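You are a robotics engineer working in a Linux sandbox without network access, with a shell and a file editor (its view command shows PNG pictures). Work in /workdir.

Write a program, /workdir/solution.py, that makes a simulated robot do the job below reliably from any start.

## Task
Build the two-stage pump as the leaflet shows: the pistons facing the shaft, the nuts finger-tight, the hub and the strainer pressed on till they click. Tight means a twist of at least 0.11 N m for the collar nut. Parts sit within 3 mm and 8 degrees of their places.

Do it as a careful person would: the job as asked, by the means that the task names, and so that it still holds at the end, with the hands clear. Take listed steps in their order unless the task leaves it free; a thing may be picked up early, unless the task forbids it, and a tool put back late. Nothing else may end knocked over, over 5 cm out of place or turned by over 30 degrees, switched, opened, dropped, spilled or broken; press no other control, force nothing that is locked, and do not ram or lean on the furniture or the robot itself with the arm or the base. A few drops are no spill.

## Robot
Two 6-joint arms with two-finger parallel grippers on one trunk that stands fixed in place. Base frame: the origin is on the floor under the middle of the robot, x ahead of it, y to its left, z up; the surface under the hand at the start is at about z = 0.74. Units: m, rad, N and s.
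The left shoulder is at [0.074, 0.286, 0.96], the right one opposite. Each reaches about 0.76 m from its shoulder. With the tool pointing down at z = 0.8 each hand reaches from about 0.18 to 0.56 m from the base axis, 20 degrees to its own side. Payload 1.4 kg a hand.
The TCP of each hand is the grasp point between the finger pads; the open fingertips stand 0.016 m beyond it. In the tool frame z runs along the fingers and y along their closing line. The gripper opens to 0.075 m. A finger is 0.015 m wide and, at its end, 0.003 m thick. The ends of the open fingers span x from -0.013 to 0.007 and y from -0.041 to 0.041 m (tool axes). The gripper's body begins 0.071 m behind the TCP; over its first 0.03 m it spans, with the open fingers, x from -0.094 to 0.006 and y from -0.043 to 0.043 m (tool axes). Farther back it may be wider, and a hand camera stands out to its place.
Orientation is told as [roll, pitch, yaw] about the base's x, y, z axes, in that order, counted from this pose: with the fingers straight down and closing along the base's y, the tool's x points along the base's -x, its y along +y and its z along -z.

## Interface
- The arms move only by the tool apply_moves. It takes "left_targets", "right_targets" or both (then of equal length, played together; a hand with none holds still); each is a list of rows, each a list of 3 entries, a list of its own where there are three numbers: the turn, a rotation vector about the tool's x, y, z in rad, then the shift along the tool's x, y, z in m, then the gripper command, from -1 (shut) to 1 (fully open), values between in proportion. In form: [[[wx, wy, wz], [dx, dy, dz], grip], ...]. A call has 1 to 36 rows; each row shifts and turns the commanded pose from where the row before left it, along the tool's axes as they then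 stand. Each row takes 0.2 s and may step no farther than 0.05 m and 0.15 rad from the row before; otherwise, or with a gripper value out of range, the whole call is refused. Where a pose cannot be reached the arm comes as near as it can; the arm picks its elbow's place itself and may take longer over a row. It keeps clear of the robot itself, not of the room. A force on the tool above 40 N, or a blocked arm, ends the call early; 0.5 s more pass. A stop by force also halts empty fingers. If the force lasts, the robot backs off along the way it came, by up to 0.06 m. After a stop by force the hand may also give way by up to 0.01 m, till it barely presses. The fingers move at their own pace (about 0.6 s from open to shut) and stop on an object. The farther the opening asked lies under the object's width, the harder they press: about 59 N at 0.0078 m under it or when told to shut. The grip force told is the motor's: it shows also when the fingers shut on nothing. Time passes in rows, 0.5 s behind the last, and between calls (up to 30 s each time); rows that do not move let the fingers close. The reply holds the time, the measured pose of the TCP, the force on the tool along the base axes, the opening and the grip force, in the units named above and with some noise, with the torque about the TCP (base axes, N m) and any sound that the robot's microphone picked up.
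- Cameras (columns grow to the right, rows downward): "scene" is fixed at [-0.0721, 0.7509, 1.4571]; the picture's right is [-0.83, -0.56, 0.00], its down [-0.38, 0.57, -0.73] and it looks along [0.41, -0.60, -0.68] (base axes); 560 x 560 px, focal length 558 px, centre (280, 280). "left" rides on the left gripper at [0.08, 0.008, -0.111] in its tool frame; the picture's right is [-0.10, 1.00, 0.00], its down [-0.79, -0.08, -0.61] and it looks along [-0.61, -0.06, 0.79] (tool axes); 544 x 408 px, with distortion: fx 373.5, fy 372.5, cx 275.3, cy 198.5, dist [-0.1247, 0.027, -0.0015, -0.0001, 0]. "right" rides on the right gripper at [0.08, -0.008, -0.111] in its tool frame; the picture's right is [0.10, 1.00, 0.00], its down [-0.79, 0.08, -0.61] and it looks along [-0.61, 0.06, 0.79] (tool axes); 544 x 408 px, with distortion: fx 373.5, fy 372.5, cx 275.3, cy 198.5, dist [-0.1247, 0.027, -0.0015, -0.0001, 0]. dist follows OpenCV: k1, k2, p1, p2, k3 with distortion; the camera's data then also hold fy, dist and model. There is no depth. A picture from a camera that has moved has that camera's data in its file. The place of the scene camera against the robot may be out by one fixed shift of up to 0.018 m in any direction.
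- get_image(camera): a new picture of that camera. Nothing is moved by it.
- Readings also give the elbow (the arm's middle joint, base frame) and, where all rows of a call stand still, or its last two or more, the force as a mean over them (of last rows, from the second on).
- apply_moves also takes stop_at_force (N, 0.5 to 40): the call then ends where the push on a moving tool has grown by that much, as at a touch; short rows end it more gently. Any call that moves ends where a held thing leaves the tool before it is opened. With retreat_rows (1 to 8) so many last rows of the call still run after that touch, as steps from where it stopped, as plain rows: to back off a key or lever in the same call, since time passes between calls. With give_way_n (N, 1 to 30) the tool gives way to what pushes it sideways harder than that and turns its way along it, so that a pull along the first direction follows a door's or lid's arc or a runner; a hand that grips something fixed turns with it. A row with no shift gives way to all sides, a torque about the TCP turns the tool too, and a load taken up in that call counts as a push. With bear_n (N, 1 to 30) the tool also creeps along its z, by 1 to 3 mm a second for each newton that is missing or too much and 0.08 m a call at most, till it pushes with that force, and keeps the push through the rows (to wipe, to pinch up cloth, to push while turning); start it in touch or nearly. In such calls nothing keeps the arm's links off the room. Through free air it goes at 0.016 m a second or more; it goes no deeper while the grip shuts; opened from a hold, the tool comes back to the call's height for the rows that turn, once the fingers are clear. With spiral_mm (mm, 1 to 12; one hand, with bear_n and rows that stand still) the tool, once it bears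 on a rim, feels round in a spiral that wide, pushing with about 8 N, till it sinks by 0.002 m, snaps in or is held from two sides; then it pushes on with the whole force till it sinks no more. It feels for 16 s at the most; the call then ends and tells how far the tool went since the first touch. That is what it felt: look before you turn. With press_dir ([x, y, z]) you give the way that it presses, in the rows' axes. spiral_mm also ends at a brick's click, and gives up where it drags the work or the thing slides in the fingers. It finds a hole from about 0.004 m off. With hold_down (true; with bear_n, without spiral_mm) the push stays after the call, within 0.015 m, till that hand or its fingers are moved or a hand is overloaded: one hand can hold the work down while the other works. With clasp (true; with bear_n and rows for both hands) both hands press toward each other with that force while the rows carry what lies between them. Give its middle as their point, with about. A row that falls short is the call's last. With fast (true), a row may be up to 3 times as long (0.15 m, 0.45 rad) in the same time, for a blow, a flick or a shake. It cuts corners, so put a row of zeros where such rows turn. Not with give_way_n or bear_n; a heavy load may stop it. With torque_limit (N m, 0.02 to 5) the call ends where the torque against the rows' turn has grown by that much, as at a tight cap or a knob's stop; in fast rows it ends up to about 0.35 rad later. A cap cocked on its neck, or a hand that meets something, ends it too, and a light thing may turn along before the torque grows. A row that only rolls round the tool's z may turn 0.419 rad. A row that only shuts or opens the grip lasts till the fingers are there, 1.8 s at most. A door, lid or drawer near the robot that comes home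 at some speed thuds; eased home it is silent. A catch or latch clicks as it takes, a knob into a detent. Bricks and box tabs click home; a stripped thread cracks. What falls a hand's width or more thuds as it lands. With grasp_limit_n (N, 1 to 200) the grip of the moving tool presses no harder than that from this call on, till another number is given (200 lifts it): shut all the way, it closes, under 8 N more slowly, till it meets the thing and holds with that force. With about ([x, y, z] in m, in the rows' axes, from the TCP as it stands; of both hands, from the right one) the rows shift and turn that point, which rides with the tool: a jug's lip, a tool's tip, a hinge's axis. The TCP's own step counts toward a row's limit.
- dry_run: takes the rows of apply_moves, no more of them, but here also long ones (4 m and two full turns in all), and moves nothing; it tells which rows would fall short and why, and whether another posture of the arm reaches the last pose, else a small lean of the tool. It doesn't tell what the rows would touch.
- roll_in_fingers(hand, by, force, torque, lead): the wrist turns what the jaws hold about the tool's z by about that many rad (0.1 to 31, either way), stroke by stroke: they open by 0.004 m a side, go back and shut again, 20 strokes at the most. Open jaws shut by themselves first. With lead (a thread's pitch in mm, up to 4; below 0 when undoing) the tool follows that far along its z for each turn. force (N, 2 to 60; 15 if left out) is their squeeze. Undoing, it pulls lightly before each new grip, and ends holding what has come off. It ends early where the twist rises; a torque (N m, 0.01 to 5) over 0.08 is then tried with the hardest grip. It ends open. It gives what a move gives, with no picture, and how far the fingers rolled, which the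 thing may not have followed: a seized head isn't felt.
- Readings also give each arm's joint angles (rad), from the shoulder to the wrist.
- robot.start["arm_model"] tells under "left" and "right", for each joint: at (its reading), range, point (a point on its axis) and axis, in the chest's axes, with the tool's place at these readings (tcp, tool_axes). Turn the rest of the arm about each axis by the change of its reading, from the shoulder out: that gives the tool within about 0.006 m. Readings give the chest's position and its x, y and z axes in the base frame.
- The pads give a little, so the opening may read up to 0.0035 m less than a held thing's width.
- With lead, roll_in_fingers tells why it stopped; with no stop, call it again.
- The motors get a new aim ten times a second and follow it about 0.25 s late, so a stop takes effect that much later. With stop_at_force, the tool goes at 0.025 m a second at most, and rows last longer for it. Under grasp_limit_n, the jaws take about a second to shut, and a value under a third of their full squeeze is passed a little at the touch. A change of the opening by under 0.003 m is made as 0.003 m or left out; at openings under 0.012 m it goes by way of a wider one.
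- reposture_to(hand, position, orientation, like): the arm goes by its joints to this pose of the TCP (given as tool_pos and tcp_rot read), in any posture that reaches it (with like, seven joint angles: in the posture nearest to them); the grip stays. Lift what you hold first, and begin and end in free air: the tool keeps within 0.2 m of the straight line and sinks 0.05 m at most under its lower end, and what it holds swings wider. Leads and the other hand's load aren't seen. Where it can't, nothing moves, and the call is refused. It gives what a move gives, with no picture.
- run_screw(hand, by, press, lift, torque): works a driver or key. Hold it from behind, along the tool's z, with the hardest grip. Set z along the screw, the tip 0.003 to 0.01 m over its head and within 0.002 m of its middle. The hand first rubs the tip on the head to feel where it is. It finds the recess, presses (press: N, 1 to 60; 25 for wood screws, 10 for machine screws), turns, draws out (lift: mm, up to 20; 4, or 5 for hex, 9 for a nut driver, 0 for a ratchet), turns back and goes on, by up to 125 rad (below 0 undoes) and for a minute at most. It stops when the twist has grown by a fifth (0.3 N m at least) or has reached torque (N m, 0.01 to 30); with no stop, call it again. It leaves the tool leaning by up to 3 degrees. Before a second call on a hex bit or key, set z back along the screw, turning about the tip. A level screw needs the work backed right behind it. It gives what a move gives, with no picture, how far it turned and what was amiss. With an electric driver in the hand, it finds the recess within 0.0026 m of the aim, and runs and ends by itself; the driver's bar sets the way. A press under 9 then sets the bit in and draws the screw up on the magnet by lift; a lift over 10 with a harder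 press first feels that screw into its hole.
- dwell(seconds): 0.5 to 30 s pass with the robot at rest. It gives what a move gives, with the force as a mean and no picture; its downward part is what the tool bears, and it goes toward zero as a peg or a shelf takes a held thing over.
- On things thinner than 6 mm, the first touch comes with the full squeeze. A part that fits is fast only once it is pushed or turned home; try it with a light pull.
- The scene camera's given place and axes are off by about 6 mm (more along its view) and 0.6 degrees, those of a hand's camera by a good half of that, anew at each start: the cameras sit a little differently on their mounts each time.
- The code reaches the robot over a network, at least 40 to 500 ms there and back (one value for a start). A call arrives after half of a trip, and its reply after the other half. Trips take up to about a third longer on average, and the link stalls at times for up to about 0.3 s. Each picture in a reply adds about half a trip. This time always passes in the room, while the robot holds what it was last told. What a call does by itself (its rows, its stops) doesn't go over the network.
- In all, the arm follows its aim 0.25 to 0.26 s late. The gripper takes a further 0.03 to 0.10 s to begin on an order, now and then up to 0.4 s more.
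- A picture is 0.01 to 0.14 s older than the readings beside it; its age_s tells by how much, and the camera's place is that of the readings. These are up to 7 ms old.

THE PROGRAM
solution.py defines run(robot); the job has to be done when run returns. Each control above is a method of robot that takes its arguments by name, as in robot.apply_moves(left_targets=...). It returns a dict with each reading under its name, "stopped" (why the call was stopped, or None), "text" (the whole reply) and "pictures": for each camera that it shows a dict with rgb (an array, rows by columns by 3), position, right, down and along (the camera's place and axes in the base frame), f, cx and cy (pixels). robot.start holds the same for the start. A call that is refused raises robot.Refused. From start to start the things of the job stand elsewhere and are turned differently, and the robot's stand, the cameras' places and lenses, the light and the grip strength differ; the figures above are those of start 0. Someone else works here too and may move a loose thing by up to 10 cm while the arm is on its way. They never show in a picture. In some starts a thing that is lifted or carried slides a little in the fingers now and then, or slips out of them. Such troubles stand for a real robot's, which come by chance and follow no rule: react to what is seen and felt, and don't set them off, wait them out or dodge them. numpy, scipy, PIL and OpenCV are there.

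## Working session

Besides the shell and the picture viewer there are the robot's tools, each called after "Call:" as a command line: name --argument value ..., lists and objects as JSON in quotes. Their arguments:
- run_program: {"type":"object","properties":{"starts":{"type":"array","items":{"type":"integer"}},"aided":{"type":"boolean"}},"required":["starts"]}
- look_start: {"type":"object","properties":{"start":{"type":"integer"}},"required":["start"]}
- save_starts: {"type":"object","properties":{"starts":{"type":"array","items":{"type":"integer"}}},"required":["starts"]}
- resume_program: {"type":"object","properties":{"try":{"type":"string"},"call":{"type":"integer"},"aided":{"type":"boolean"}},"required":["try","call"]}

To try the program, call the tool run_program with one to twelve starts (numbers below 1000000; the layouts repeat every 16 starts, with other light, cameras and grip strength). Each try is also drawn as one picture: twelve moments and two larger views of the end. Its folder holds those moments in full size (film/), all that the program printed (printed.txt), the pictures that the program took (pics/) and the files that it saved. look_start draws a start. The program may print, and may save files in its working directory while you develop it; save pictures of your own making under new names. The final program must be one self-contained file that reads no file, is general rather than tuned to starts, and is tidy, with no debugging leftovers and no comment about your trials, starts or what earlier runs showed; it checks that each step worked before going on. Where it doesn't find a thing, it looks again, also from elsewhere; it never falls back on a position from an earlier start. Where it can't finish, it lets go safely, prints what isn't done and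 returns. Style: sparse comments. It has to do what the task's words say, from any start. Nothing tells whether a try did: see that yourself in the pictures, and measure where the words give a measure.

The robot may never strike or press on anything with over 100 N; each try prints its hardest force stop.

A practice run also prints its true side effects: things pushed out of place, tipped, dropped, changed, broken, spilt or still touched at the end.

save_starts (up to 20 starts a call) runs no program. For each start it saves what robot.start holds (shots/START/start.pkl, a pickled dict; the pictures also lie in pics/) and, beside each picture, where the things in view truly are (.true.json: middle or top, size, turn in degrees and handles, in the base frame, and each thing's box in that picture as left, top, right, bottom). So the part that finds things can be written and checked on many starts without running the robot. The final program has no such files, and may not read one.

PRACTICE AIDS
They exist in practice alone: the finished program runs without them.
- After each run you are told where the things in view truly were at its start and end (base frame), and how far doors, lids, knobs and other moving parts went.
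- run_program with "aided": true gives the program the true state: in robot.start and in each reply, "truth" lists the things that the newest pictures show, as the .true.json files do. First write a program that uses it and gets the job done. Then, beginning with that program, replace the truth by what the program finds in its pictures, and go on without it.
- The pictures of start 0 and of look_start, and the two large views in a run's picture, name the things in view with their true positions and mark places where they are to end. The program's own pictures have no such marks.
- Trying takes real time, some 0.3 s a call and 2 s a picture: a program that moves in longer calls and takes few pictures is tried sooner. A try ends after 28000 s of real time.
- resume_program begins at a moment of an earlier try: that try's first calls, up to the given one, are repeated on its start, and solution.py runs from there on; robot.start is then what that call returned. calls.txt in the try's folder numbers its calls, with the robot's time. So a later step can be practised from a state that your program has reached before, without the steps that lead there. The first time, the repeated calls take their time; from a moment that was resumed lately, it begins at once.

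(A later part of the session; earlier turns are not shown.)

```bash
cd /workdir && cat src/75_handle*
```

```text
# ---------------------------------------------------------------- taking, setting down and fitting one part

def squash(tool, middle, share):
    """How rubber gives way between the fingers."""
    about = frame(middle, tool[:3, :3])
    return about @ np.diag([1 + share / 2, 1 - share, 1, 1]) @ inv(about)


class Handler:
    def __init__(self, survey, planner):
        self.survey, self.planner, self.scene, self.arms = survey, planner, survey.scene, survey.arms

    def see_part(self, arm, view, part, spread):
        """Fits a resting part and tells whether it may still be there; its error in height is put down to the arm."""
        others = self.survey.nearby(arm, view, [part])
        if view.clear(carry(part.pose, part.kind.crown), others).mean() < 0.3:
            note("  hidden")  #dbg
            return True
        fit = refit(view, part.kind, part.pose, others, spread)
        note("  part", fit.quality, fit.weakest, fit.count, fit.state * 1e3)  #dbg
        show(view, "part", [(view, part.kind.shape, fit.move @ part.pose, others)])  #dbg
        if fit.quality < 0.33 - glare(part.kind, not part.upright) / 2 or fit.count < 40:
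            return False
        upright, part.pose = part.upright, fit.move @ part.pose
        if part.kind is PLATE:
            spin_plate(view, part, others)
        if upright:
            part.pose = shifted(part.pose, -Z * fit.state[2])
            arm.offset = frame(-Z * fit.state[2]) @ arm.offset
        return True

    def see_held(self, arm, view, loose=False, needed=True):
        """Fits the part in the fingers, where it may have slid."""
        part, kind, pose = arm.load, arm.load.kind, view.tool @ arm.hold
        axis = pose[:3, 2]
        across = unit(np.cross(view.tool[:3, 1], axis))
        about = frame(carry(view.tool, Z * 0.01), np.c_[across, np.cross(axis, across), axis])
        others, spin, fits = self.survey.nearby(arm, view, [part]), 2 if kind.period else 0, []
        for share in (0, 0.04, 0.08) if kind is SPIDER else (0,):
            sights = [(view, kind.shape, squash(view.tool, carry(pose, kind.shape.middle), share) @ pose, others)]
            fits.append((Fit(sights, about, sizes((1.2, 0.4, 1.2), (0.3, 0.8, spin)), (5, 3, 2)), sights))
        note("  squash", [pair[0].quality for pair in fits]) if kind is SPIDER else 0  #dbg
        fit, sights = max(fits, key=lambda pair: pair[0].quality)
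        sigma = sizes((3, 2, 3), (15, 5, 8)) if loose else sizes((3, 0.5, 4), (0.5, 6, 2 * spin))
        wide = best_fit(sights, about, sigma, (10, 6, 3, 2), scatter(sigma, 24 if loose or fit.quality < 0.4 else 4))
        note("  held", fit.quality, fit.count, fit.state * 1e3, "wide", wide.quality, wide.state * 1e3)  #dbg
        if wide.quality > fit.quality + 0.04:
            fit = wide
        part.pose = fit.move @ pose
        if kind is PLATE:
            part.pose = Fit([(view, PLATE_HOLES, part.pose, others + [(PLATE_BOSS, part.pose)])], part.pose,
                            sizes(0, (0, 0, 2)), (5, 3, 2)).move @ part.pose
        show(view, "held", [(view, kind.shape, part.pose, others)])  #dbg
        if fit.quality > 0.25:
            arm.hold = inv(view.tool) @ part.pose
        elif needed:
            raise Trouble(f"the {kind.name} isn't seen in the hand")
        return fit.quality > 0.25

    def see_fitted(self, arm, view, part):
        """Follows a fitted part, which may lean and turn in its play."""
        kind, others = part.kind, self.survey.nearby(arm, view, [part])
        if kind is SHAFT and not self.scene.fitted(ECCENTRIC):
            poses = [part.pose @ flat(yaw=k * kind.period) for k in range(10)]
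            scores = 0.6 * part.spins + spin_scores(view, kind.shape, poses, others)
            note("  throw", scores - scores.max())  #dbg
            part.pose, part.spins = poses[scores.argmax()], np.roll(scores, -scores.argmax())
        sigma = sizes(0.3, (0.7, 0.7, 4 if kind.period else 0))
        starts = [sizes(0, (0, 0, turn)) for turn in ((0, 9, -9, 18) if kind in (IDLER, HUB) else (0,))]
        if kind is NUT:
            sigma = sizes((0.3, 0.3, 4), (0, 0, 20))
            starts = [sizes((0, 0, drop), (0, 0, turn)) for drop in (0, -2.5) for turn in (0, 20, -20)]
        fit = best_fit([(view, kind.shape, part.pose, others)], part.pose, sigma, (6, 3, 2), starts)
        note("  fitted", kind.name, fit.quality, fit.count, fit.state * 1e3, untwist(inv(self.scene.pump) @ fit.move @ part.pose) * 1e3)  #dbg
        show(view, "fitted", [(view, kind.shape, fit.move @ part.pose, others)])  #dbg
        if kind is NUT and fit.quality < 0.5 and self.askew(view, part, others, fit.quality):
            return False
        if fit.quality > 0.3:
            part.pose = fit.move @ part.pose
        return fit.quality > 0.3

    def askew(self, view, nut, others, square):
        """Tells whether a nut only hangs on its stud's tip, and then counts it as loose again."""
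        tip = frame(np.r_[nut.pose[:2, 3], self.scene.on_pump(z=95)[2, 3]])
        pose = flat(*tip[:2, 3], tip[2, 3] - 2.5 * MM)
        starts = [untwist(frame(rotation=rot(np.r_[polar(tilt * DEG, way), 0]) @ rot(Z * spin * DEG)))
                  for tilt in (9, 26) for way in turns(45) for spin in (-15, 15)]
        fit = best_fit([(view, NUT.shape, pose, others)], tip, sizes(1.5, (25, 25, 30)), (8, 5, 3, 2), starts)
        middle = carry(inv(pose) @ fit.move @ pose, NUT.shape.middle)
        note("  askew", fit.quality, middle * 1e3, tilt_of(fit.move @ pose) / DEG)  #dbg
        if fit.quality > max(square + 0.12, 0.42) and norm(middle[:2]) > 1.6 * MM:
            nut.pose, nut.fitted = fit.move @ pose, False
            self.scene.sort_out()
        return not nut.fitted

    def approach(self, plan):
        """Looks at the part from above; tells whether the plan still holds."""
        arm, part, scene = plan.arm, plan.part, self.scene
        relief, pose, opening = scene.relief(), part.pose @ plan.grasp.pose, plan.grasp.opening + 0.03
        self.survey.make_way(arm, relief)
        least = max(relief.rise(pose[None], hand_cloud(min(opening, SPAN)), MARGIN)[0], 0) + HEADROOM
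        above = [shifted(pose, Z * height) for height in np.linspace(max(least + 0.007, 0.045), least, 5)]
        arm.travel(above[np.argmax(np.minimum(arm.chain.solve(above)[1], -0.02))], relief, opening)
        view = arm.look()
        self.survey.locate(arm, view)
        seen = take_stock(view, scene, close=True)
        show(view, "stock", [(view, *other.solid, ()) for other in scene.loose()])  #dbg
        note("  seen", [other.kind.name for other in seen], gaps((part.pose @ plan.grasp.pose)[None], pose[None])[0] * 1e3)  #dbg
        if part not in scene.parts or part not in seen and not self.see_part(arm, view, part, 5):
            part.belief *= part in seen
            scene.sort_out()
            self.survey.search(part.kind, part.middle)
            return False
        cost = pose_costs(arm, part.kind, part.pose[None], [plan.grasp], scene.relief([part]))[0, 0]
        moved = gaps((part.pose @ plan.grasp.pose)[None], pose[None])[0]
        return cost < plan.cost + 0.8 and norm(moved[:3]) < 0.02 and norm(moved[3:]) < 0.25

    def hover(self, arm, part, grasp):
        """Brings the fingertips just over the part and looks at it closely; gives the pose of the grasp."""
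        pose = part.pose @ grasp.pose
        arm.failures.append(pose)
        height = max(self.scene.relief().rise(pose[None], hand_cloud(grasp.opening), 8)[0], 0) + 5 * MM
        arm.grip = grip_for(grasp.opening)
        arm.nudge(shifted(pose, Z * height))
        for _ in range(2):
            if not self.see_part(arm, arm.look(), part, 2.5):
                raise Trouble(f"the {part.kind.name} isn't where it was")
            pose = part.pose @ grasp.pose
            far = norm(arm.gap(pose)[:2]) > 4 * MM
            arm.settle(shifted(pose, Z * height), MM, 3)
            if not far:
                break
        return pose

    def grab(self, arm, part, grasp):
        pose = self.hover(arm, part, grasp)
        if arm.sink(pose) > 2.5 * MM:
            raise Trouble(f"the fingers meet something by the {part.kind.name}")
        hold, squeeze = inv(arm.pose) @ part.pose, 6 if part.kind is SPIDER else 200
        hold[1, 3] = inv(grasp.pose)[1, 3]
        tips_over = grasp.skew and abs((grasp.slant @ hold)[1, 3]) < 6 * MM
        arm.shut(min(squeeze, 8) if tips_over else squeeze)
        note("  closed", arm.opening * 1e3, grasp.width * 1e3, grasp.skew * 1e3, untwist(inv(arm.pose) @ part.pose @ grasp.pose) * 1e3, arm.force)  #dbg
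        if not -6 * MM < arm.opening - grasp.width < grasp.skew + (3 if part.upright else 5.5) * MM or arm.opening < 1.5 * MM:
            arm.open(grasp.opening)
            self.withdraw(arm, part)
            self.survey.review(part)
            raise Trouble(f"the fingers miss the {part.kind.name}")
        arm.take(part, hold, grasp)
        arm.shift(Z * 0.012)
        if arm.squeeze < squeeze:
            arm.shut(squeeze)
            note("  squeezed", arm.opening * 1e3)  #dbg
        arm.check_load()
        if grasp.skew and arm.opening < grasp.width + grasp.skew / 2 - MM:
            arm.hold = grasp.slant @ hold
        self.see_held(arm, arm.look(), loose=grasp.price > 0.9)
        arm.failures.pop()

    def drag(self, arm, part, hook, way):
        arm.sink(shifted(self.hover(arm, part, hook), Z * 4 * MM), MM)
        arm.press(3, 0.008)
        start = arm.pose
        arm.press(2, way=way)
        note("  dragged", way * 1e3, (arm.pose - start)[:3, 3] * 1e3, (start - part.pose @ hook.pose)[:3, 3] * 1e3, arm.force, sounds(arm))  #dbg
        part.pose, part.range = shifted(part.pose, (arm.pose - start)[:3, 3] * [1, 1, 0]), 0.3
        self.scene.sort_out()
        arm.relax()
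        self.withdraw(arm, part)

    @staticmethod
    def withdraw(arm, part):
        rise = Relief([carry(part.pose, part.kind.skin)]).rise(arm.pose[None], arm.cloud(), 8)[0]
        arm.rise(max(rise, 0) + 8 * MM)

    def release(self, arm):
        part = arm.load
        arm.relax()
        part.pose = arm.pose @ arm.hold
        arm.open(arm.passing)
        arm.load = None
        self.withdraw(arm, part)

    def set_down(self, arm, goal):
        part, relief = arm.load, self.scene.relief([arm.load])
        arm.travel(shifted(goal, Z * 0.015) @ inv(arm.hold), relief)
        seen = self.see_held(arm, arm.look(), needed=False)
        arm.settle(shifted(goal, Z * 0.008) @ inv(arm.hold), 2 * MM)
        arm.press(4, 0.014)
        arm.check_load()
        note("  down", self.height(arm, goal) * 1e3)  #dbg
        self.release(arm)
        part.pose = shifted(goal, (part.pose[:3, 3] - goal[:3, 3]) * [1, 1, 0])
        part.belief, part.range, part.spins = 5.0, 0.3, 0.0
        self.scene.sort_out()
        if not (seen and part.upright):
            self.doubt(part)

    def doubt(self, part):
        """Notes that a part may have rolled on since it was let go."""
        part.belief = 0.9
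        self.scene.astray.add(part.kind)
        self.scene.sort_out()

    def let_go(self, arm):
        """Lowers what the arm holds onto whatever is under it."""
        part = arm.load
        for _ in range(2):
            arm.press(4, 0.08)
        self.release(arm)
        self.doubt(part)

    def put_aside(self, arm, seat=None):
        """Sets down what the arm holds, upright if it can."""
        part, planner = arm.load, self.planner
        plan = seat and seat.kind is part.kind and planner.place(arm, *planner.stages(part, seat))
        plan = plan or planner.place(arm, *planner.stands(part))
        plan = plan or planner.place(arm, *planner.stands(part, tilt_of(arm.pose @ arm.hold)))
        if plan:
            self.set_down(arm, plan.goal)
        else:
            self.let_go(arm)

    def fetch(self, seat, parts=None):
        """Ends with a part held so that it can go to the seat. Given parts are only stood where that is easy."""
        for _ in range(10):
            if not self.scene.loose(seat.kind):
                self.survey.search(seat.kind, self.scene.pump[:3, 3])
            loose = self.scene.loose(seat.kind)
            in_the_way = [part for part in loose if self.scene.by_pump(part, 0.07)]
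            if not (plan := self.planner.choose(seat, parts or in_the_way or loose, not parts)):
                self.survey.review((parts or in_the_way or loose)[0])
                raise Trouble(f"no way is found to take the {seat.kind.name}")
            arm, part, way = plan.arm, plan.part, (plan.goal - plan.part.pose)[:3, 3]
            note(part.kind.name, arm.side, plan.cost, plan.final, "tool", (part.pose @ plan.grasp.pose)[2, :2] / -DEG, part.middle, plan.grasp.width * 1e3)  #dbg
            if not self.approach(plan):
                if parts and part not in self.scene.parts:
                    return None
                continue
            if not plan.grasp.width:
                self.drag(arm, part, plan.grasp, way)
                continue
            self.grab(arm, part, plan.grasp)
            direct = plan.final and self.planner.place(arm, seat.goals, leeway=seat.leeway)
            if direct:
                return direct
            planned = not plan.final and self.planner.place(arm, plan.goal[None])
            if planned and planned.cost < plan.cost:
                self.set_down(arm, plan.goal)
            else:
                self.put_aside(arm, seat)
            if parts and part in parts and part.upright:
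                return None
        raise Trouble(f"the {seat.kind.name} can't be taken")

    @staticmethod
    def height(arm, goal):
        return (arm.pose @ arm.hold)[2, 3] - goal[2, 3] + max(arm.force[2], 0) / RIGIDITY

    def sight(self, arm, seat):
        """Sees pump, held part and seat anew; gives the goal."""
        arm.check_load()
        view = arm.look()
        self.survey.locate(arm, view)
        self.see_held(arm, view)
        if seat.anchor:
            before = seat.anchor.pose
            self.see_fitted(arm, view, seat.anchor)
            seat.follow(seat.anchor.pose @ inv(before))
        return seat.nearest(arm.load.pose)

    def align(self, arm, seat, height, within):
        """Brings the held part over its seat, by what the camera sees of both."""
        for _ in range(3):
            goal = self.sight(arm, seat)
            gap = gaps(shifted(goal, Z * height)[None], (arm.pose @ arm.hold)[None])[0]
            note("  align", gap * 1e3)  #dbg
            if norm(gap[:2]) < within and norm(gap[3:]) < 25 * within:
                break
            arm.settle(shifted(goal, Z * height) @ inv(arm.hold), 0.7 * within, 4)
            if norm(gap[:2]) < 2 * within and norm(gap[3:]) < 50 * within:
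                break
        return goal

    def lower(self, arm, goal, short):
        """Presses lightly for as long as the part sinks; tells whether it has come near enough to the goal."""
        before = np.inf
        while before - 1.5 * MM > (height := self.height(arm, goal)) > short + 2.5 * MM:
            before = height
            arm.press(6, height)
            arm.check_load()
            note("  press", self.height(arm, goal) * 1e3, gaps(goal[None], (arm.pose @ arm.hold)[None])[0] * 1e3, arm.force, sounds(arm))  #dbg
        return height <= short + 2.5 * MM

    def insert(self, arm, seat, goal):
        """Lowers the held part till it bears on its seat; gives the goal."""
        part, relief = arm.load, self.scene.relief([arm.load])
        height = max(relief.rise(goal[None], part.kind.cloud, 4)[0], seat.mouth) + 7 * MM
        arm.travel(shifted(goal, Z * height) @ inv(arm.hold), relief)
        goal, height = self.align(arm, seat, height, 1.2 * MM), seat.mouth + 3 * MM
        arm.sink(shifted(goal, Z * height) @ inv(arm.hold))
        for attempt in range(4):
            height = max(height, self.height(arm, goal))
            goal = self.align(arm, seat, height, 0.5 * MM)
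            if self.lower(arm, goal, seat.short):
                return goal
            arm.press(8, spiral_mm=2 + attempt)
            note("  spiral", self.height(arm, goal) * 1e3, arm.force, sounds(arm))  #dbg
            if self.lower(arm, goal, seat.short):
                return goal
            height = self.height(arm, goal) + 3 * MM
            arm.relax()
            arm.shift(Z * 4 * MM)
        raise Trouble(f"the {part.kind.name} doesn't go into its place")

    def push(self, part, width, force):
        """Pushes a fitted part home with the fingertips `width` apart; gives the arm that did."""
        top, others = part.kind.height / MM, self.scene.relief([part])
        grasps = [grasp for pitch in PITCHES for grasp in Grip(width, top, top + 8, slack=0).grasps(turns(15), pitch * DEG)]
        poses, plans = part.pose @ poses_of(grasps), []
        for arm in self.arms:
            cost = pose_costs(arm, part.kind, part.pose[None], grasps, others)[0] + 0.3 * norm(gaps(poses, arm.pose[None]))
            plans.append(Plan(cost.min(), arm, part, grasps[cost.argmin()], poses[cost.argmin()]))
        if not (plan := cheapest(plans)):
            raise Failure(f"no hand has room to push the {part.kind.name} home")
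        arm, relief, above = plan.arm, self.scene.relief(), shifted(plan.goal, Z * 0.012)
        self.survey.make_way(arm, relief)
        arm.travel(above, relief, width * MM)
        self.survey.locate(arm, arm.look())
        arm.settle(above, MM, 3)
        arm.press(force, 0.012)
        height = max(arm.force[2], 0) / RIGIDITY - arm.gap(plan.goal)[2]
        note("  pushed", height * 1e3, arm.force, sounds(arm))  #dbg
        arm.relax()
        arm.rise(0.015)
        if height > 2.5 * MM:
            raise Trouble(f"the {part.kind.name} isn't home")
        return arm

    def inspect(self, part, arm):
        """Looks at a fitted part, from elsewhere if need be; tells whether it has stayed in its place."""
        survey, relief = self.survey, self.scene.relief()
        rise = max(relief.rise(arm.aim[None], hand_cloud(SPAN), 6)[0] + 5 * MM, 0)
        arm.travel(shifted(arm.aim, Z * rise), relief, SPAN)
        for yaw in (None, 0, 50, -50):
            if view := arm.look() if yaw is None else survey.peek(arm, part.middle, yaw, 0.91):
                survey.locate(arm, view)
                if self.see_fitted(arm, view, part) or not part.fitted:
                    return part.fitted
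        self.scene.lose(part)
        survey.search(part.kind, part.middle)
        return False

    def recover(self):
        """Frees the hands after a mishap."""
        for arm in self.arms:
            part = arm.load
            if part and arm.holding:
                self.put_aside(arm)
            elif part:
                arm.load, part.pose = None, arm.pose @ arm.hold
                self.scene.lose(part)
                arm.rise(0.05)
                self.survey.search(part.kind, part.middle)
            rise = self.scene.relief().rise(arm.pose[None], arm.cloud(), MARGIN)[0]
            if rise > 0:
                arm.rise(rise + HEADROOM)
```

```bash
cd /workdir && cat src/77_nuts.py src/80_job.py
```

```text
# ---------------------------------------------------------------- running a nut down its stud

THREAD, TIGHT, NOTCH = 1.25 * MM, 0.22, 15 * DEG
STROKES = [NUT.grips[0].grasps([30 * DEG], pitch * DEG)[0] for pitch in PITCHES + [-12]]


class Spanner:
    """Turns a nut with the fingers, in strokes about the stud. Angles count clockwise from a stroke's beginning."""

    def __init__(self, handler, nut, level):
        self.handler, self.nut, self.level = handler, nut, level
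        others, options = handler.scene.relief([nut]), []
        places = np.array([nut.pose @ flat(yaw=-k * NOTCH) for k in range(24)])
        for arm in handler.arms:
            cost = pose_costs(arm, NUT, places, STROKES, others)
            for notches, price in ((12, 0.0), (8, 0.3), (4, 1.2)):
                worst = np.max([np.roll(cost, -k, 0) for k in range(notches + 1)], 0) + price
                options.append((worst.min(), arm, notches, *np.unravel_index(worst.argmin(), worst.shape)))
        cost, self.arm, notches, first, grasp = min(options, key=lambda option: option[0])
        if cost == np.inf:
            raise Failure("no hand has room to turn the nut")
        self.sweep, self.grasp, self.yaw = notches * NOTCH, STROKES[grasp], yaw_of(places[first])
        self.angle, self.bias = -first % 4 * NOTCH, np.zeros(3)
        note("spanner", self.arm.side, cost, notches * 15, "pitch", self.grasp.pose[2, 0] / -DEG)  #dbg

    @property
    def height(self):
        return self.nut.pose[2, 3] - self.level

    def tool(self, angle, sunk=0.0):
        x, y, z = self.nut.pose[:3, 3]
        return flat(x, y, max(z - sunk, self.level), self.yaw - angle) @ self.grasp.pose

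    def see(self):
        view = self.arm.look()
        self.handler.survey.locate(self.arm, view)
        if not self.handler.see_fitted(self.arm, view, self.nut):
            raise Trouble("the nut isn't seen on its thread")

    def reach(self):
        arm, relief = self.arm, self.handler.scene.relief()
        self.handler.survey.make_way(arm, relief)
        arm.travel(shifted(self.tool(self.angle), Z * 0.017), relief, self.grasp.opening)
        self.see()
        arm.settle(shifted(self.tool(self.angle), Z * 0.014), MM, 3)
        if arm.sink(self.tool(self.angle), MM) > 3 * MM:
            raise Trouble("the fingers meet something by the nut")
        self.bias = (arm.aim[:3, 3] - arm.pose[:3, 3]) / 2

    def arc(self, start, end, step, sunk=0.0):
        count = int(abs(end - start) / step) + 1
        return [shifted(self.tool(angle, sunk), self.bias) for angle in np.linspace(start, end, count + 1)[1:]]

    def spin(self, turn):
        """Quick strokes, each with a light push, while the nut is still well above its seat."""
        aims, grips = [self.arm.aim], []
        for stroke in range(max(int(turn / self.sweep), 1)):
            sunk = THREAD * (stroke + 1) * self.sweep / math.tau
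            fore, back = self.arc(self.angle, self.sweep, 0.425, sunk + 0.5 * MM), self.arc(self.sweep, 0, 0.425, sunk)
            aims += aims[-1:] + fore + 2 * fore[-1:] + back
            grips += [-1] * (len(fore) + 2) + [grip_for(self.grasp.opening)] * (len(back) + 1)
            self.angle = 0.0
        if not self.arm.move(aims[1:], grips, fast=True):
            raise Trouble("the nut doesn't run freely")
        self.bias += self.arm.gap(self.tool(0, sunk))[:3] / 2

    def pull(self):
        """A slow stroke; tells how far it went before the twist stopped it."""
        arm, start = self.arm, self.angle
        fore = [arm.aim] + self.arc(start, self.sweep, 0.14)
        arm.move(fore, [-1] * len(fore), torque_limit=TIGHT)
        self.angle = self.sweep / 2 + yaw_of(self.tool(self.sweep / 2) @ inv(arm.pose))
        note("  pull", start / DEG, self.angle / DEG, arm.opening * 1e3, np.array(arm.reply[arm.side + "_wrist_torque"]), arm.force, arm.reply["stopped"], sounds(arm))  #dbg
        return self.angle - start if "torque" in (arm.reply["stopped"] or "") else np.inf

    def regrip(self):
        start, self.angle = self.angle, wrap(self.angle, 60 * DEG)
        back = [self.arm.aim] + self.arc(start, self.angle, 0.425)
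        self.arm.move(back, [grip_for(self.grasp.opening)] * len(back), fast=True)
        self.bias += self.arm.gap(self.tool(self.angle))[:3] / 2

    def finish(self):
        """Slow strokes till the twist stops two in a row, the second one at once."""
        before = np.inf
        for _ in range(int(3 * math.tau / self.sweep) + 4):
            went = self.pull()
            if before < np.inf and went < 12 * DEG:
                return True
            before = went
            if self.angle > self.sweep - 20 * DEG:
                self.regrip()
        return False

    def tighten(self):
        self.reach()
        for _ in range(8):
            if self.height < 2.4 * MM:
                break
            self.spin(min((self.height - 1.6 * MM) / THREAD, 2) * math.tau)
            self.see()
            note("  spun", self.height * 1e3, self.bias * 1e3, self.arm.reply["time_s"])  #dbg
        tight = self.finish()
        self.arm.open(self.grasp.opening)
        self.see()
        self.arm.shift(Z * 0.017)
        note("  tight", tight, self.height * 1e3)  #dbg
        if not tight or self.height > 3 * MM:
            raise Trouble("the nut isn't tight on the carrier")
# ---------------------------------------------------------------- the leaflet's steps

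STEPS = [IDLER, SHAFT, PLATE, ECCENTRIC, PISTON, PISTON, PISTON, CARRIER, NUT, NUT, NUT,
         BEARING, SPACER, HUB, STRAINER, SPIDER]
SNAPPING = (HUB, STRAINER)
PUSHES = {BEARING: (22, 12), SPIDER: (8, 14), HUB: (22, 30), STRAINER: (12, 30)}  # fingertips' span (mm), force (N)


class Job:
    def __init__(self, robot):
        self.arms = [Arm(robot, side) for side in ("left", "right")]
        self.scene = Scene()
        self.survey = Survey(self.arms, self.scene)
        self.planner = Planner(self.arms, self.scene)
        self.handler = Handler(self.survey, self.planner)
        self.done, self.placed, self.considered = 0, None, []
        self.mishaps = (Trouble, robot.Refused, ValueError, IndexError, cv2.error)

    def persist(self, action, *arguments):
        """Runs an action, and again after each mishap."""
        for _ in range(6):
            try:
                self.handler.recover()
                return action(*arguments)
            except self.mishaps as trouble:
                print(f"Trying again: {trouble}.")
                note("TROUBLE", trouble, "" if isinstance(trouble, Trouble) else __import__("traceback").format_exc())  #dbg
                reason = trouble
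        raise Failure(reason)

    def seat(self, kind):
        on, fitted = self.scene.on_pump, self.scene.fitted
        if kind is IDLER:
            return Seat(kind, [on(0, -30, 21, yaw) for yaw in turns(30)], 15)
        if kind is SHAFT:
            mesh = 18 * DEG - yaw_of(inv(self.scene.pump) @ fitted(IDLER)[0].pose)
            return Seat(kind, [on(0, 0, 21, mesh + yaw) for yaw in turns(36)], 15, anchor=fitted(IDLER)[0])
        if kind is PLATE:
            return Seat(kind, [on(0, 0, 45.8)], 49.4)
        shaft = (fitted(SHAFT) + [Part(SHAFT, on(z=21))])[0]
        if kind is ECCENTRIC:
            return Seat(kind, [shaft.pose @ flat(1.5 * MM, 0, 42.6 * MM, yaw) for yaw in turns(36)], 13, anchor=shaft)
        if kind is PISTON:
            angle = STUDS[::-1][len(fitted(kind))]
            return Seat(kind, [on(*polar(STUD_RING, angle), 52.8, angle)], 42.4, 0.3)
        if kind is CARRIER:
            return Seat(kind, [on(0, 0, 78.7, yaw) for yaw in turns(120)], 17)
        if kind is NUT:
            angle = STUDS[::-1][len(fitted(kind))]
            return Seat(kind, [on(*polar(STUD_RING, angle), 86, yaw) for yaw in turns(15)], 9, 6)
        if kind is STRAINER:
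            return Seat(kind, [on(-88, 0, 32.6, yaw) for yaw in turns(15)], 13, 6)
        if kind is SPIDER:
            hub = (fitted(HUB) + [Part(HUB, on(z=107))])[0]
            return Seat(kind, [hub.pose @ flat(0, 0, 13 * MM, yaw) for yaw in turns(60)], 12, 5, 5, hub)
        level, *travel = {BEARING: (65.3, 22.6, 7, 9), SPACER: (76.2, 11.5), HUB: (86, 14, 6)}[kind]
        return Seat(kind, [shaft.pose @ flat(0, 0, level * MM, yaw) for yaw in turns(15)], *travel, anchor=shaft)

    def gather(self):
        """Fetches the parts that the growing pump would shut in; each is considered once."""
        while parts := [part for part in self.scene.loose() if part not in self.considered]:
            self.considered.append(parts[0])
            with contextlib.suppress(Failure):
                self.persist(self.bring_near, parts[0])

    def bring_near(self, part):
        if part in self.scene.loose() and self.planner.shut_in(part):
            note("GATHER", part.kind.name)  #dbg
            self.handler.fetch(self.seat(part.kind), [part])

    def start_thread(self, arm, seat, start):
        """Sets the nut on its stud and turns it as far as the hand easily goes; gives its pose once it holds."""
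        handler, steps = self.handler, [-Z * k * NOTCH for k in range(1, 9)]
        for _ in range(3):
            goal = handler.insert(arm, seat, start)
            slide = gaps(goal[None], (arm.pose @ arm.hold)[None])[0, :3] * [1, 1, 0]
            if norm(slide) > 2.5 * MM:
                arm.shift(slide)
                arm.press(6, 0.003)
                note("  slid", handler.height(arm, goal) * 1e3, gaps(goal[None], (arm.pose @ arm.hold)[None])[0] * 1e3, arm.force)  #dbg
            cost = pose_costs(arm, NUT, np.array([turned(arm.pose @ arm.hold, step) for step in steps]),
                              [Grasp(inv(arm.hold), 0.013, 0.021)], self.scene.relief([arm.load]))[:, 0]
            aims = [turned(arm.aim, step, goal[:3, 3]) for step, able in zip(steps, np.cumprod(cost < 6)) if able]
            if aims:
                arm.move(aims, torque_limit=TIGHT)
            pose = flat(*goal[:2, 3], goal[2, 3] + handler.height(arm, goal), yaw_of(arm.pose @ arm.hold))
            if arm.tug():
                return pose
            arm.rise(0.012)
            arm.check_load()
            handler.see_held(arm, arm.look(), loose=True)
        raise Trouble("the nut doesn't take the thread")

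    def install(self, kind):
        """Puts a part in its place; gives it and the arm that did."""
        handler, seat = self.handler, self.seat(kind)
        plan = handler.fetch(seat)
        arm, part = plan.arm, plan.part
        arm.heard = ""
        goal = (self.start_thread if kind is NUT else handler.insert)(arm, seat, plan.goal)
        for force in (28, 30, 30) if kind in SNAPPING else () if kind is NUT else (10,):
            arm.press(force, 0.01 * (kind in SNAPPING))
            note("  home", handler.height(arm, goal) * 1e3, arm.force, sounds(arm))  #dbg
            if arm.clicked:
                break
        handler.release(arm)
        part.pose, part.fitted = goal, True
        self.scene.astray.clear()
        self.scene.sort_out()
        return part, arm

    def step(self, kind):
        """Fits one part; after a mishap it goes on from where things stand."""
        handler = self.handler
        if not (self.placed and self.placed[0].fitted and handler.inspect(*self.placed)):
            self.placed = self.install(kind)
        part, arm = self.placed
        if kind is NUT:
            Spanner(handler, part, self.scene.on_pump(z=86)[2, 3]).tighten()
        else:
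            if kind in PUSHES and not (kind in SNAPPING and arm.clicked):
                arm = handler.push(part, *PUSHES[kind])
            if not handler.inspect(part, arm):
                raise Trouble(f"the {kind.name} isn't in its place")
        self.done, self.placed = self.done + 1, None

    def build(self):
        self.survey.calibrate()
        self.survey.find_parts()
        for kind in STEPS:
            self.gather()
            self.persist(self.step, kind)

    def clear_off(self):
        """Lets go of everything and takes both hands away from the work."""
        for arm in self.arms:
            for way in (self.handler.put_aside, self.handler.let_go):
                if arm.load and arm.holding:
                    with contextlib.suppress(*self.mishaps):
                        way(arm)
            arm.load = None
        for arm in self.arms:
            for relief in [self.survey.cover()] + ([self.scene.relief()] if self.scene.parts else []):
                with contextlib.suppress(*self.mishaps):
                    self.survey.park(arm, relief)


def run(robot):
    job = Job(robot)
    job = dbg_start(job)  #dbg
    try:
        job.build()
        print("The pump is built.")
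    except (Failure, *job.mishaps) as reason:
        print(f"Stopped: {reason}. Not done: {', '.join(kind.name for kind in STEPS[job.done:])}.")
    finally:
        job.clear_off()
```

```bash
cd /workdir && cat src/40_arm.py src/00_base.py
```

```text
# ---------------------------------------------------------------- an arm with its gripper and camera

SPAN = 0.075
MARGIN, HEADROOM = 10, 8 * MM
TIP = 0.0155
STIFFNESS, RIGIDITY = 2000.0, 10000.0
MOUNTS = {"left": [0.0806, 0.0077, -0.1108, -0.4957, -0.5469, 1.6021],
          "right": [0.0806, -0.0077, -0.1108, -0.5330, -0.4832, 1.4163]}
FINGERS = {side: Shape(finger(side)) for side in (1, -1)}
FINGER_SKINS = {side: np.vstack([shape.skin(5), shape.points[shape.points[:, 2] > 0]]) + Z * MM
                for side, shape in FINGERS.items()}
BODY_SKIN = Shape([Prism(box(-94, 7, -46, 46), -101, -69), Prism(box(-78, 7, -30, 30), -70, -55),
                   Prism(circle(33, (-43, 0)), -220, -100), Prism(box(58, 104, -26, 26), -140, -95),
                   Prism(box(-20, 70, -20, 20), -150, -112)], step=8, cell=2).skin(8)


def hand_cloud(opening):
    return np.vstack([BODY_SKIN] + [skin + Y * side * opening / 2 for side, skin in FINGER_SKINS.items()])


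def grip_for(width):
    return min(2 * width / SPAN - 1, 1)


def between(start, goal, step=0.03, angle=0.12):
    """Poses along the straight way to the goal."""
    gap = gaps(goal[None], start[None])[0]
    count = int(max(norm(gap[:3]) / step, norm(gap[3:]) / angle)) + 1
    return [turned(shifted(start, gap[:3] * k / count), gap[3:] * k / count) for k in range(1, count + 1)]


class Arm:
    def __init__(self, robot, side):
        self.robot, self.side, self.chain = robot, side, Chain(robot.start, side)
        self.heard, self.failures = "", []
        self._take(robot.start)
        self.command, self.grip, self.offset = self.reading, 1.0, np.eye(4)
        self.told_mount = self.mount = twist(np.array(MOUNTS[side]))
        self.load, self.hold, self.width, self.passing, self.squeeze = None, None, 0.0, 0.0, 200

    def _take(self, reply):
        side = self.side
        self.reply, self.reading = reply, read_pose(reply, side)
        self.joints = np.array(reply[side + "_joint angles"])[JOINTS]
        self.opening, self.force = reply[side + "_opening"], np.array(reply[side + "_wrist_force"])
        self.heard += str(reply.get("heard", ""))

    @property
    def pose(self):
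        return self.offset @ self.chain.true(self.reading, self.joints)

    @property
    def aim(self):
        return self.offset @ self.chain.true(self.command, self.joints)

    def cloud(self):
        """Points on the hand and on what it holds, in the tool frame."""
        held = [carry(self.hold, self.load.kind.cloud)] if self.load else []
        return np.vstack([hand_cloud(self.opening)] + held)

    def move(self, aims, grips=None, joints=None, **options):
        """Plays a row for each aim (a true pose); tells whether all of them ran without a stop."""
        aims = inv(self.offset) @ np.array(aims)
        if joints is None:
            joints, room = self.chain.solve(aims, self.joints)
            if room.min() < -0.12:
                joints, room = self.chain.solve(aims)
            if room.min() < -0.12:
                self.fall_short(aims[-1])
        commands = np.linalg.inv(self.chain.warp(joints)) @ aims @ inv(self.chain.tool)
        rows, last, pace = [], self.command, 3 if options.get("fast") else 1
        for command, grip in zip(commands, grips or [self.grip] * len(commands)):
            for pose in between(last, command, 0.048 * pace, 0.145 * pace):
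                step = untwist(inv(last) @ pose)
                rows.append((pose, [step[3:].round(6).tolist(), step[:3].round(6).tolist(), float(grip)]))
                last = pose
        for first in range(0, len(rows), 36):
            poses, targets = zip(*rows[first:first + 36])
            self._take(self.robot.apply_moves(**{self.side + "_targets": list(targets)}, **options))
            self._follow([self.command, *poses], options)
            self.grip = targets[-1][2]
            dbg_lead(self)  #dbg
            if "out of reach" in self.reply["text"]:
                self.command = self.reading
                self.fall_short(aims[-1])
            if self.reply["stopped"]:
                return False
        return True

    def fall_short(self, goal):
        self.failures.append(goal)
        raise Trouble(f"the {self.side} arm can't reach there")

    def _follow(self, path, options):
        """Reckons where a call has left the commanded pose."""
        self.command = path[-1]
        if self.reply["stopped"]:
            path = np.array([pose for start, end in zip(path, path[1:]) for pose in [start, *between(start, end, MM, 0.01)]])
            self.command = path[norm(gaps(path, self.reading[None]) * [1, 1, 1, 0.1, 0.1, 0.1]).argmin()]
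        gap = self.reading[:3, 3] - self.command[:3, 3]
        if "press_dir" in options:
            way = self.command[:3, :3] @ options["press_dir"]
            lead = way * max(self.force[2] - 2, 0) / STIFFNESS
            self.command = shifted(self.command, lead + (gap if "spiral_mm" in options else way * (gap @ way)))
        elif self.reply["stopped"] and norm(gap) > 5 * MM:
            self.command = self.reading

    def shift(self, vector, step=0.02, **options):
        return self.move(between(self.aim, shifted(self.aim, vector), step), **options)

    def rise(self, height):
        """Goes straight up, as far as the arm reaches."""
        aims = np.array(between(self.aim, shifted(self.aim, Z * height), 0.01))
        able = np.cumprod(self.chain.solve(inv(self.offset) @ aims, self.joints)[1] > -0.09).astype(bool)
        if able.any():
            self.move(aims[able][::-2][::-1])

    def gap(self, goal):
        return gaps(goal[None], self.pose[None])[0]

    def nudge(self, goal, gain=1.0, **options):
        """Moves the command by what the readings say is still missing to the goal."""
        gap = self.gap(goal) * gain
        if self.force[2] > 7 and "stop_at_force" not in options:
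            gap[2] = max(gap[2], 0)
        return self.move(between(self.aim, turned(shifted(self.aim, gap[:3]), gap[3:]), 0.008, 0.08), **options)

    def settle(self, goal, within=0.6 * MM, tries=5):
        """Works against the joints' friction till the readings put the tool at the goal."""
        for attempt in range(tries):
            gap = self.gap(goal)
            if norm(gap[:3] * [1, 1, 0.4]) < within and norm(gap[3:]) < 15 * within:
                break
            self.nudge(goal, 0.9 if attempt < 2 else 0.6)

    def sink(self, goal, within=0.7 * MM):
        """Goes down to the goal, ready to stop at a touch; tells how far above it the tool has stayed."""
        stops = 0
        for attempt in range(5):
            gap = self.gap(goal)
            if stops > 1 or norm(gap[:3] * [1, 1, 0.7]) < within:
                break
            stops += not self.nudge(goal, 1.0 if attempt < 2 else 0.7, stop_at_force=7)
        return -self.gap(goal)[2]

    def press(self, force, depth=0.0, way=None, **options):
        """Lets the tool creep straight down, for about that depth or along that way, to bear with that force."""
        aims = [self.aim] * min(int(max(depth, 0) / 0.003) + 4, 36)
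        if way is not None:
            aims = between(self.aim, shifted(self.aim, way), 0.006)
        return self.move(aims, bear_n=force, press_dir=(self.aim[:3, :3].T @ -Z).round(5).tolist(), **options)

    def relax(self):
        self.move([shifted(self.pose, Z * max(self.force[2], 0) / RIGIDITY)])

    def tug(self):
        """Pulls lightly upward and gives in again; tells whether what the hand holds is fast."""
        self.relax()
        low = self.pose[2, 3]
        for step in (5.5, 3, 3, 3, 3):
            self.shift(Z * step * MM)
            note("  tug", (self.pose[2, 3] - low) * 1e3, self.force, self.opening * 1e3)  #dbg
            if self.pose[2, 3] - low > 3.5 * MM:
                return False
            if self.force[2] < -6.5:
                break
        self.shift(Z * self.force[2] / STIFFNESS)
        return True

    def open(self, width, **options):
        self.move([self.aim], [grip_for(width)], **options)

    def shut(self, force=200):
        self.open(0, **({} if force == self.squeeze else {"grasp_limit_n": force}))
        self.squeeze = force

    def take(self, part, hold, grasp):
        self.load, self.hold = part, hold
        self.width, self.passing = min(self.opening, grasp.width), min(grasp.opening, self.opening + 8 * MM)

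    @property
    def holding(self):
        return self.opening > max(self.width - 6 * MM, self.width / 2)

    @property
    def clicked(self):
        return "snap" in self.heard or "click" in self.heard

    def check_load(self):
        if self.load and not self.holding:
            raise Trouble(f"the {self.load.kind.name} has slipped out")

    def adjust(self, view, fit, keep=True):
        """Takes a fit of fixed things, made about the tool, as a correction of where the tool is."""
        seen = inv(fit.move) @ view.tool
        if keep:
            self.chain.learn(view.joints, view.reading, seen, fit.info)
        modelled = self.chain.true(view.reading, view.joints)
        gap = np.linalg.solve(fit.info + np.diag(sizes(1.2, 0.2) ** -2), fit.info @ gaps(seen[None], modelled[None])[0])
        self.offset = turned(shifted(modelled, gap[:3]), gap[3:]) @ inv(modelled)
        self.place(view)

    def look(self):
        view = View(self.robot.get_image(camera=self.side)["pictures"][self.side])
        view.arm, view.joints, view.opening = self, self.joints, self.opening
        view.reading = view.told @ inv(self.told_mount)
        self.place(view)
        return view

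    def place(self, view):
        """Gives a view the camera pose that the present calibration implies, and masks the fingers in it."""
        view.pose = self.mount
        mask = np.zeros(view.rgb.shape[:2], np.uint8)
        for side, shape in FINGERS.items():
            for wedge in shape.pieces:
                pixels = view.pixels(wedge.corners() * MM + Y * side * view.opening / 2)
                cv2.fillConvexPoly(mask, cv2.convexHull(np.round(pixels).astype(np.int32)), 1)
        view.blocked = cv2.dilate(mask, np.ones((5, 5), np.uint8)) > 0
        view.tool = self.offset @ self.chain.true(view.reading, view.joints)
        view.pose = view.tool @ self.mount

    def find_mount(self, views):
        """Finds how the camera really sits from the edges of the fingers."""
        sights = []
        for view in views:
            view.pose = self.told_mount
            view.blocked = np.zeros_like(view.blocked)
            sights += [(view, shape, frame(Y * side * view.opening / 2), ()) for side, shape in FINGERS.items()]
        starts = [np.r_[0, 0, depth, 0, 0, 0] for depth in (0, 0.006, -0.006)]
        fit = best_fit(sights, self.told_mount, sizes((2, 2, 5), 0.2), (22, 12, 8, 5, 3, 2), starts)
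        self.mount = inv(fit.move) @ self.told_mount
        for view in views:
            self.place(view)
        return fit.quality

    def route(self, goal, relief, cloud):
        """Poses and joint angles of a way to the goal: straight up, over everything, straight down.
        Also tells how many of them lead up."""
        chain, start = self.chain, self.chain.true(self.command, self.joints)
        (last,), (room,) = chain.solve(goal)
        (first,), (cramped,) = chain.solve(start, self.joints)
        ways = [(tuck, *berth) for berth in ((16, 0.022), (13, 0.015), (MARGIN, HEADROOM)) for tuck in (0, 0.3, 0.6, 1)]
        for tuck, margin, headroom in ways if room > -0.05 else ():
            shares = np.linspace(0, 1, int(np.abs(last - first).max() / 0.09 + 14 * tuck) + 3)[:, None]
            joints = first + (last - first) * shares
            joints[:, 1:5] += tuck * np.sin(math.pi * shares) * ([0.25, 1.45, 1.2, 1.57] - joints[:, 1:5])
            readings = chain.nominal(joints)[0]
            poses = chain.warp(joints) @ readings @ chain.tool
            poses[0], poses[-1] = start, goal
            beside, above, _ = trunk_gaps(readings)
            rise = np.maximum(relief.rise(poses, cloud, margin), np.where(beside < 0.012, -above, -1).max(1))
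            heights = poses[:, 2, 3].copy()
            lowest = np.r_[heights[0], np.full(len(heights) - 2, heights[[0, -1]].min()), heights[-1]]
            heights = np.maximum(maximum_filter1d(heights + rise + headroom, 3), lowest if self.load else heights)
            for k in range(len(heights)):
                heights = np.maximum(heights, heights[k] - 0.025 * np.abs(np.arange(len(heights)) - k))
            poses[:, 2, 3] = heights
            up, down = between(start, poses[0], 0.02), between(poses[-1], goal, 0.02)
            poses = np.array(up + list(poses) + [poses[-1]] + down)
            joints = np.vstack([[first] * len(up), joints, [last] * (len(down) + 1)])
            joints, room = chain.solve(poses, joints)
            if room.min() > max(min(cramped - 0.01, -0.07), -0.3):
                return poses, joints, len(up) + 1
        self.fall_short(goal)

    def travel(self, goal, relief, opening=None):
        """Goes to the goal; the fingers take a new opening once they are clear of everything."""
        self.offset, cloud, grip = np.eye(4), self.cloud(), self.grip
        if opening is not None:
            cloud, grip = np.vstack([cloud, hand_cloud(min(opening, SPAN))]), grip_for(opening)
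        poses, joints, rising = self.route(goal, relief, cloud)
        grips = [self.grip] * rising + [grip] * (len(poses) - rising)
        if self.move(poses, grips, joints) and norm(self.gap(goal)[:3]) > 0.012:
            self.move([self.aim] * 3)
        if self.reply["stopped"] or norm(self.gap(goal)[:3]) > 0.025:
            self.command = self.reading
            self.check_load()
            raise Trouble(f"the {self.side} arm didn't arrive")
        self.command = self.command @ twist(untwist(inv(self.command) @ self.reading) * 0.3)
"""Assembles the two-stage pump of the leaflet with two arms and their hand cameras."""
import contextlib
import copy
import functools
import math

import cv2
import numpy as np
from scipy.ndimage import binary_erosion, maximum_filter1d
from scipy.spatial import ConvexHull
from scipy.spatial.transform import Rotation

MM = 1e-3
DEG = math.pi / 180
X, Y, Z = np.eye(3)
TABLE = 0.74
LEVEL = 6 * DEG


class Trouble(Exception):
    """Something went wrong in a step that may be tried again."""


class Failure(Exception):
    """The job can't go on."""


# ---------------------------------------------------------------- rigid frames

def rot(vector):
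    return cv2.Rodrigues(np.array(vector, float))[0]


def rotvec(matrix):
    return Rotation.from_matrix(matrix[:3, :3]).as_rotvec()


def frame(position=(0, 0, 0), rotation=None):
    result = np.eye(4)
    result[:3, 3] = position
    if rotation is not None:
        result[:3, :3] = rotation
    return result


def flat(x=0.0, y=0.0, z=0.0, yaw=0.0):
    return frame((x, y, z), rot(Z * yaw))


def twist(vector):
    return frame(vector[:3], rot(vector[3:]))


def untwist(pose):
    return np.r_[pose[:3, 3], rotvec(pose)]


def inv(pose):
    return frame(-pose[:3, :3].T @ pose[:3, 3], pose[:3, :3].T)


def carry(pose, points):
    return np.asarray(points) @ pose[:3, :3].T + pose[:3, 3]


def shifted(pose, vector):
    return frame(pose[:3, 3] + vector, pose[:3, :3])


def turned(pose, vector, about=None):
    about = pose[:3, 3] if about is None else about
    return frame(about, rot(vector)) @ frame(-about) @ pose


def yaw_of(pose):
    return math.atan2(pose[1, 0], pose[0, 0])


def tilt_of(pose):
    return math.acos(np.clip(pose[2, 2], -1, 1))


def righted(pose, tilt=0.0):
    """The pose's rotation, turned the shortest way till its z axis has that tilt."""
    axis = np.cross(Z, pose[:3, 2]) if tilt_of(pose) < 2.8 else np.cross(pose[:3, 1], pose[:3, 2]) * [1, 1, 0]
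    return rot(unit(axis) * (tilt - tilt_of(pose))) @ pose[:3, :3]


def wrap(angle, period=2 * math.pi):
    return (angle + period / 2) % period - period / 2


def norm(vector):
    return np.linalg.norm(vector, axis=-1)


def unit(vector):
    return vector / np.maximum(norm(vector)[..., None], 1e-12)


def turns(step):
    return np.arange(0, 360, step) * DEG


def polar(radius, angle):
    return np.stack([radius * np.cos(angle), radius * np.sin(angle)], -1)
```

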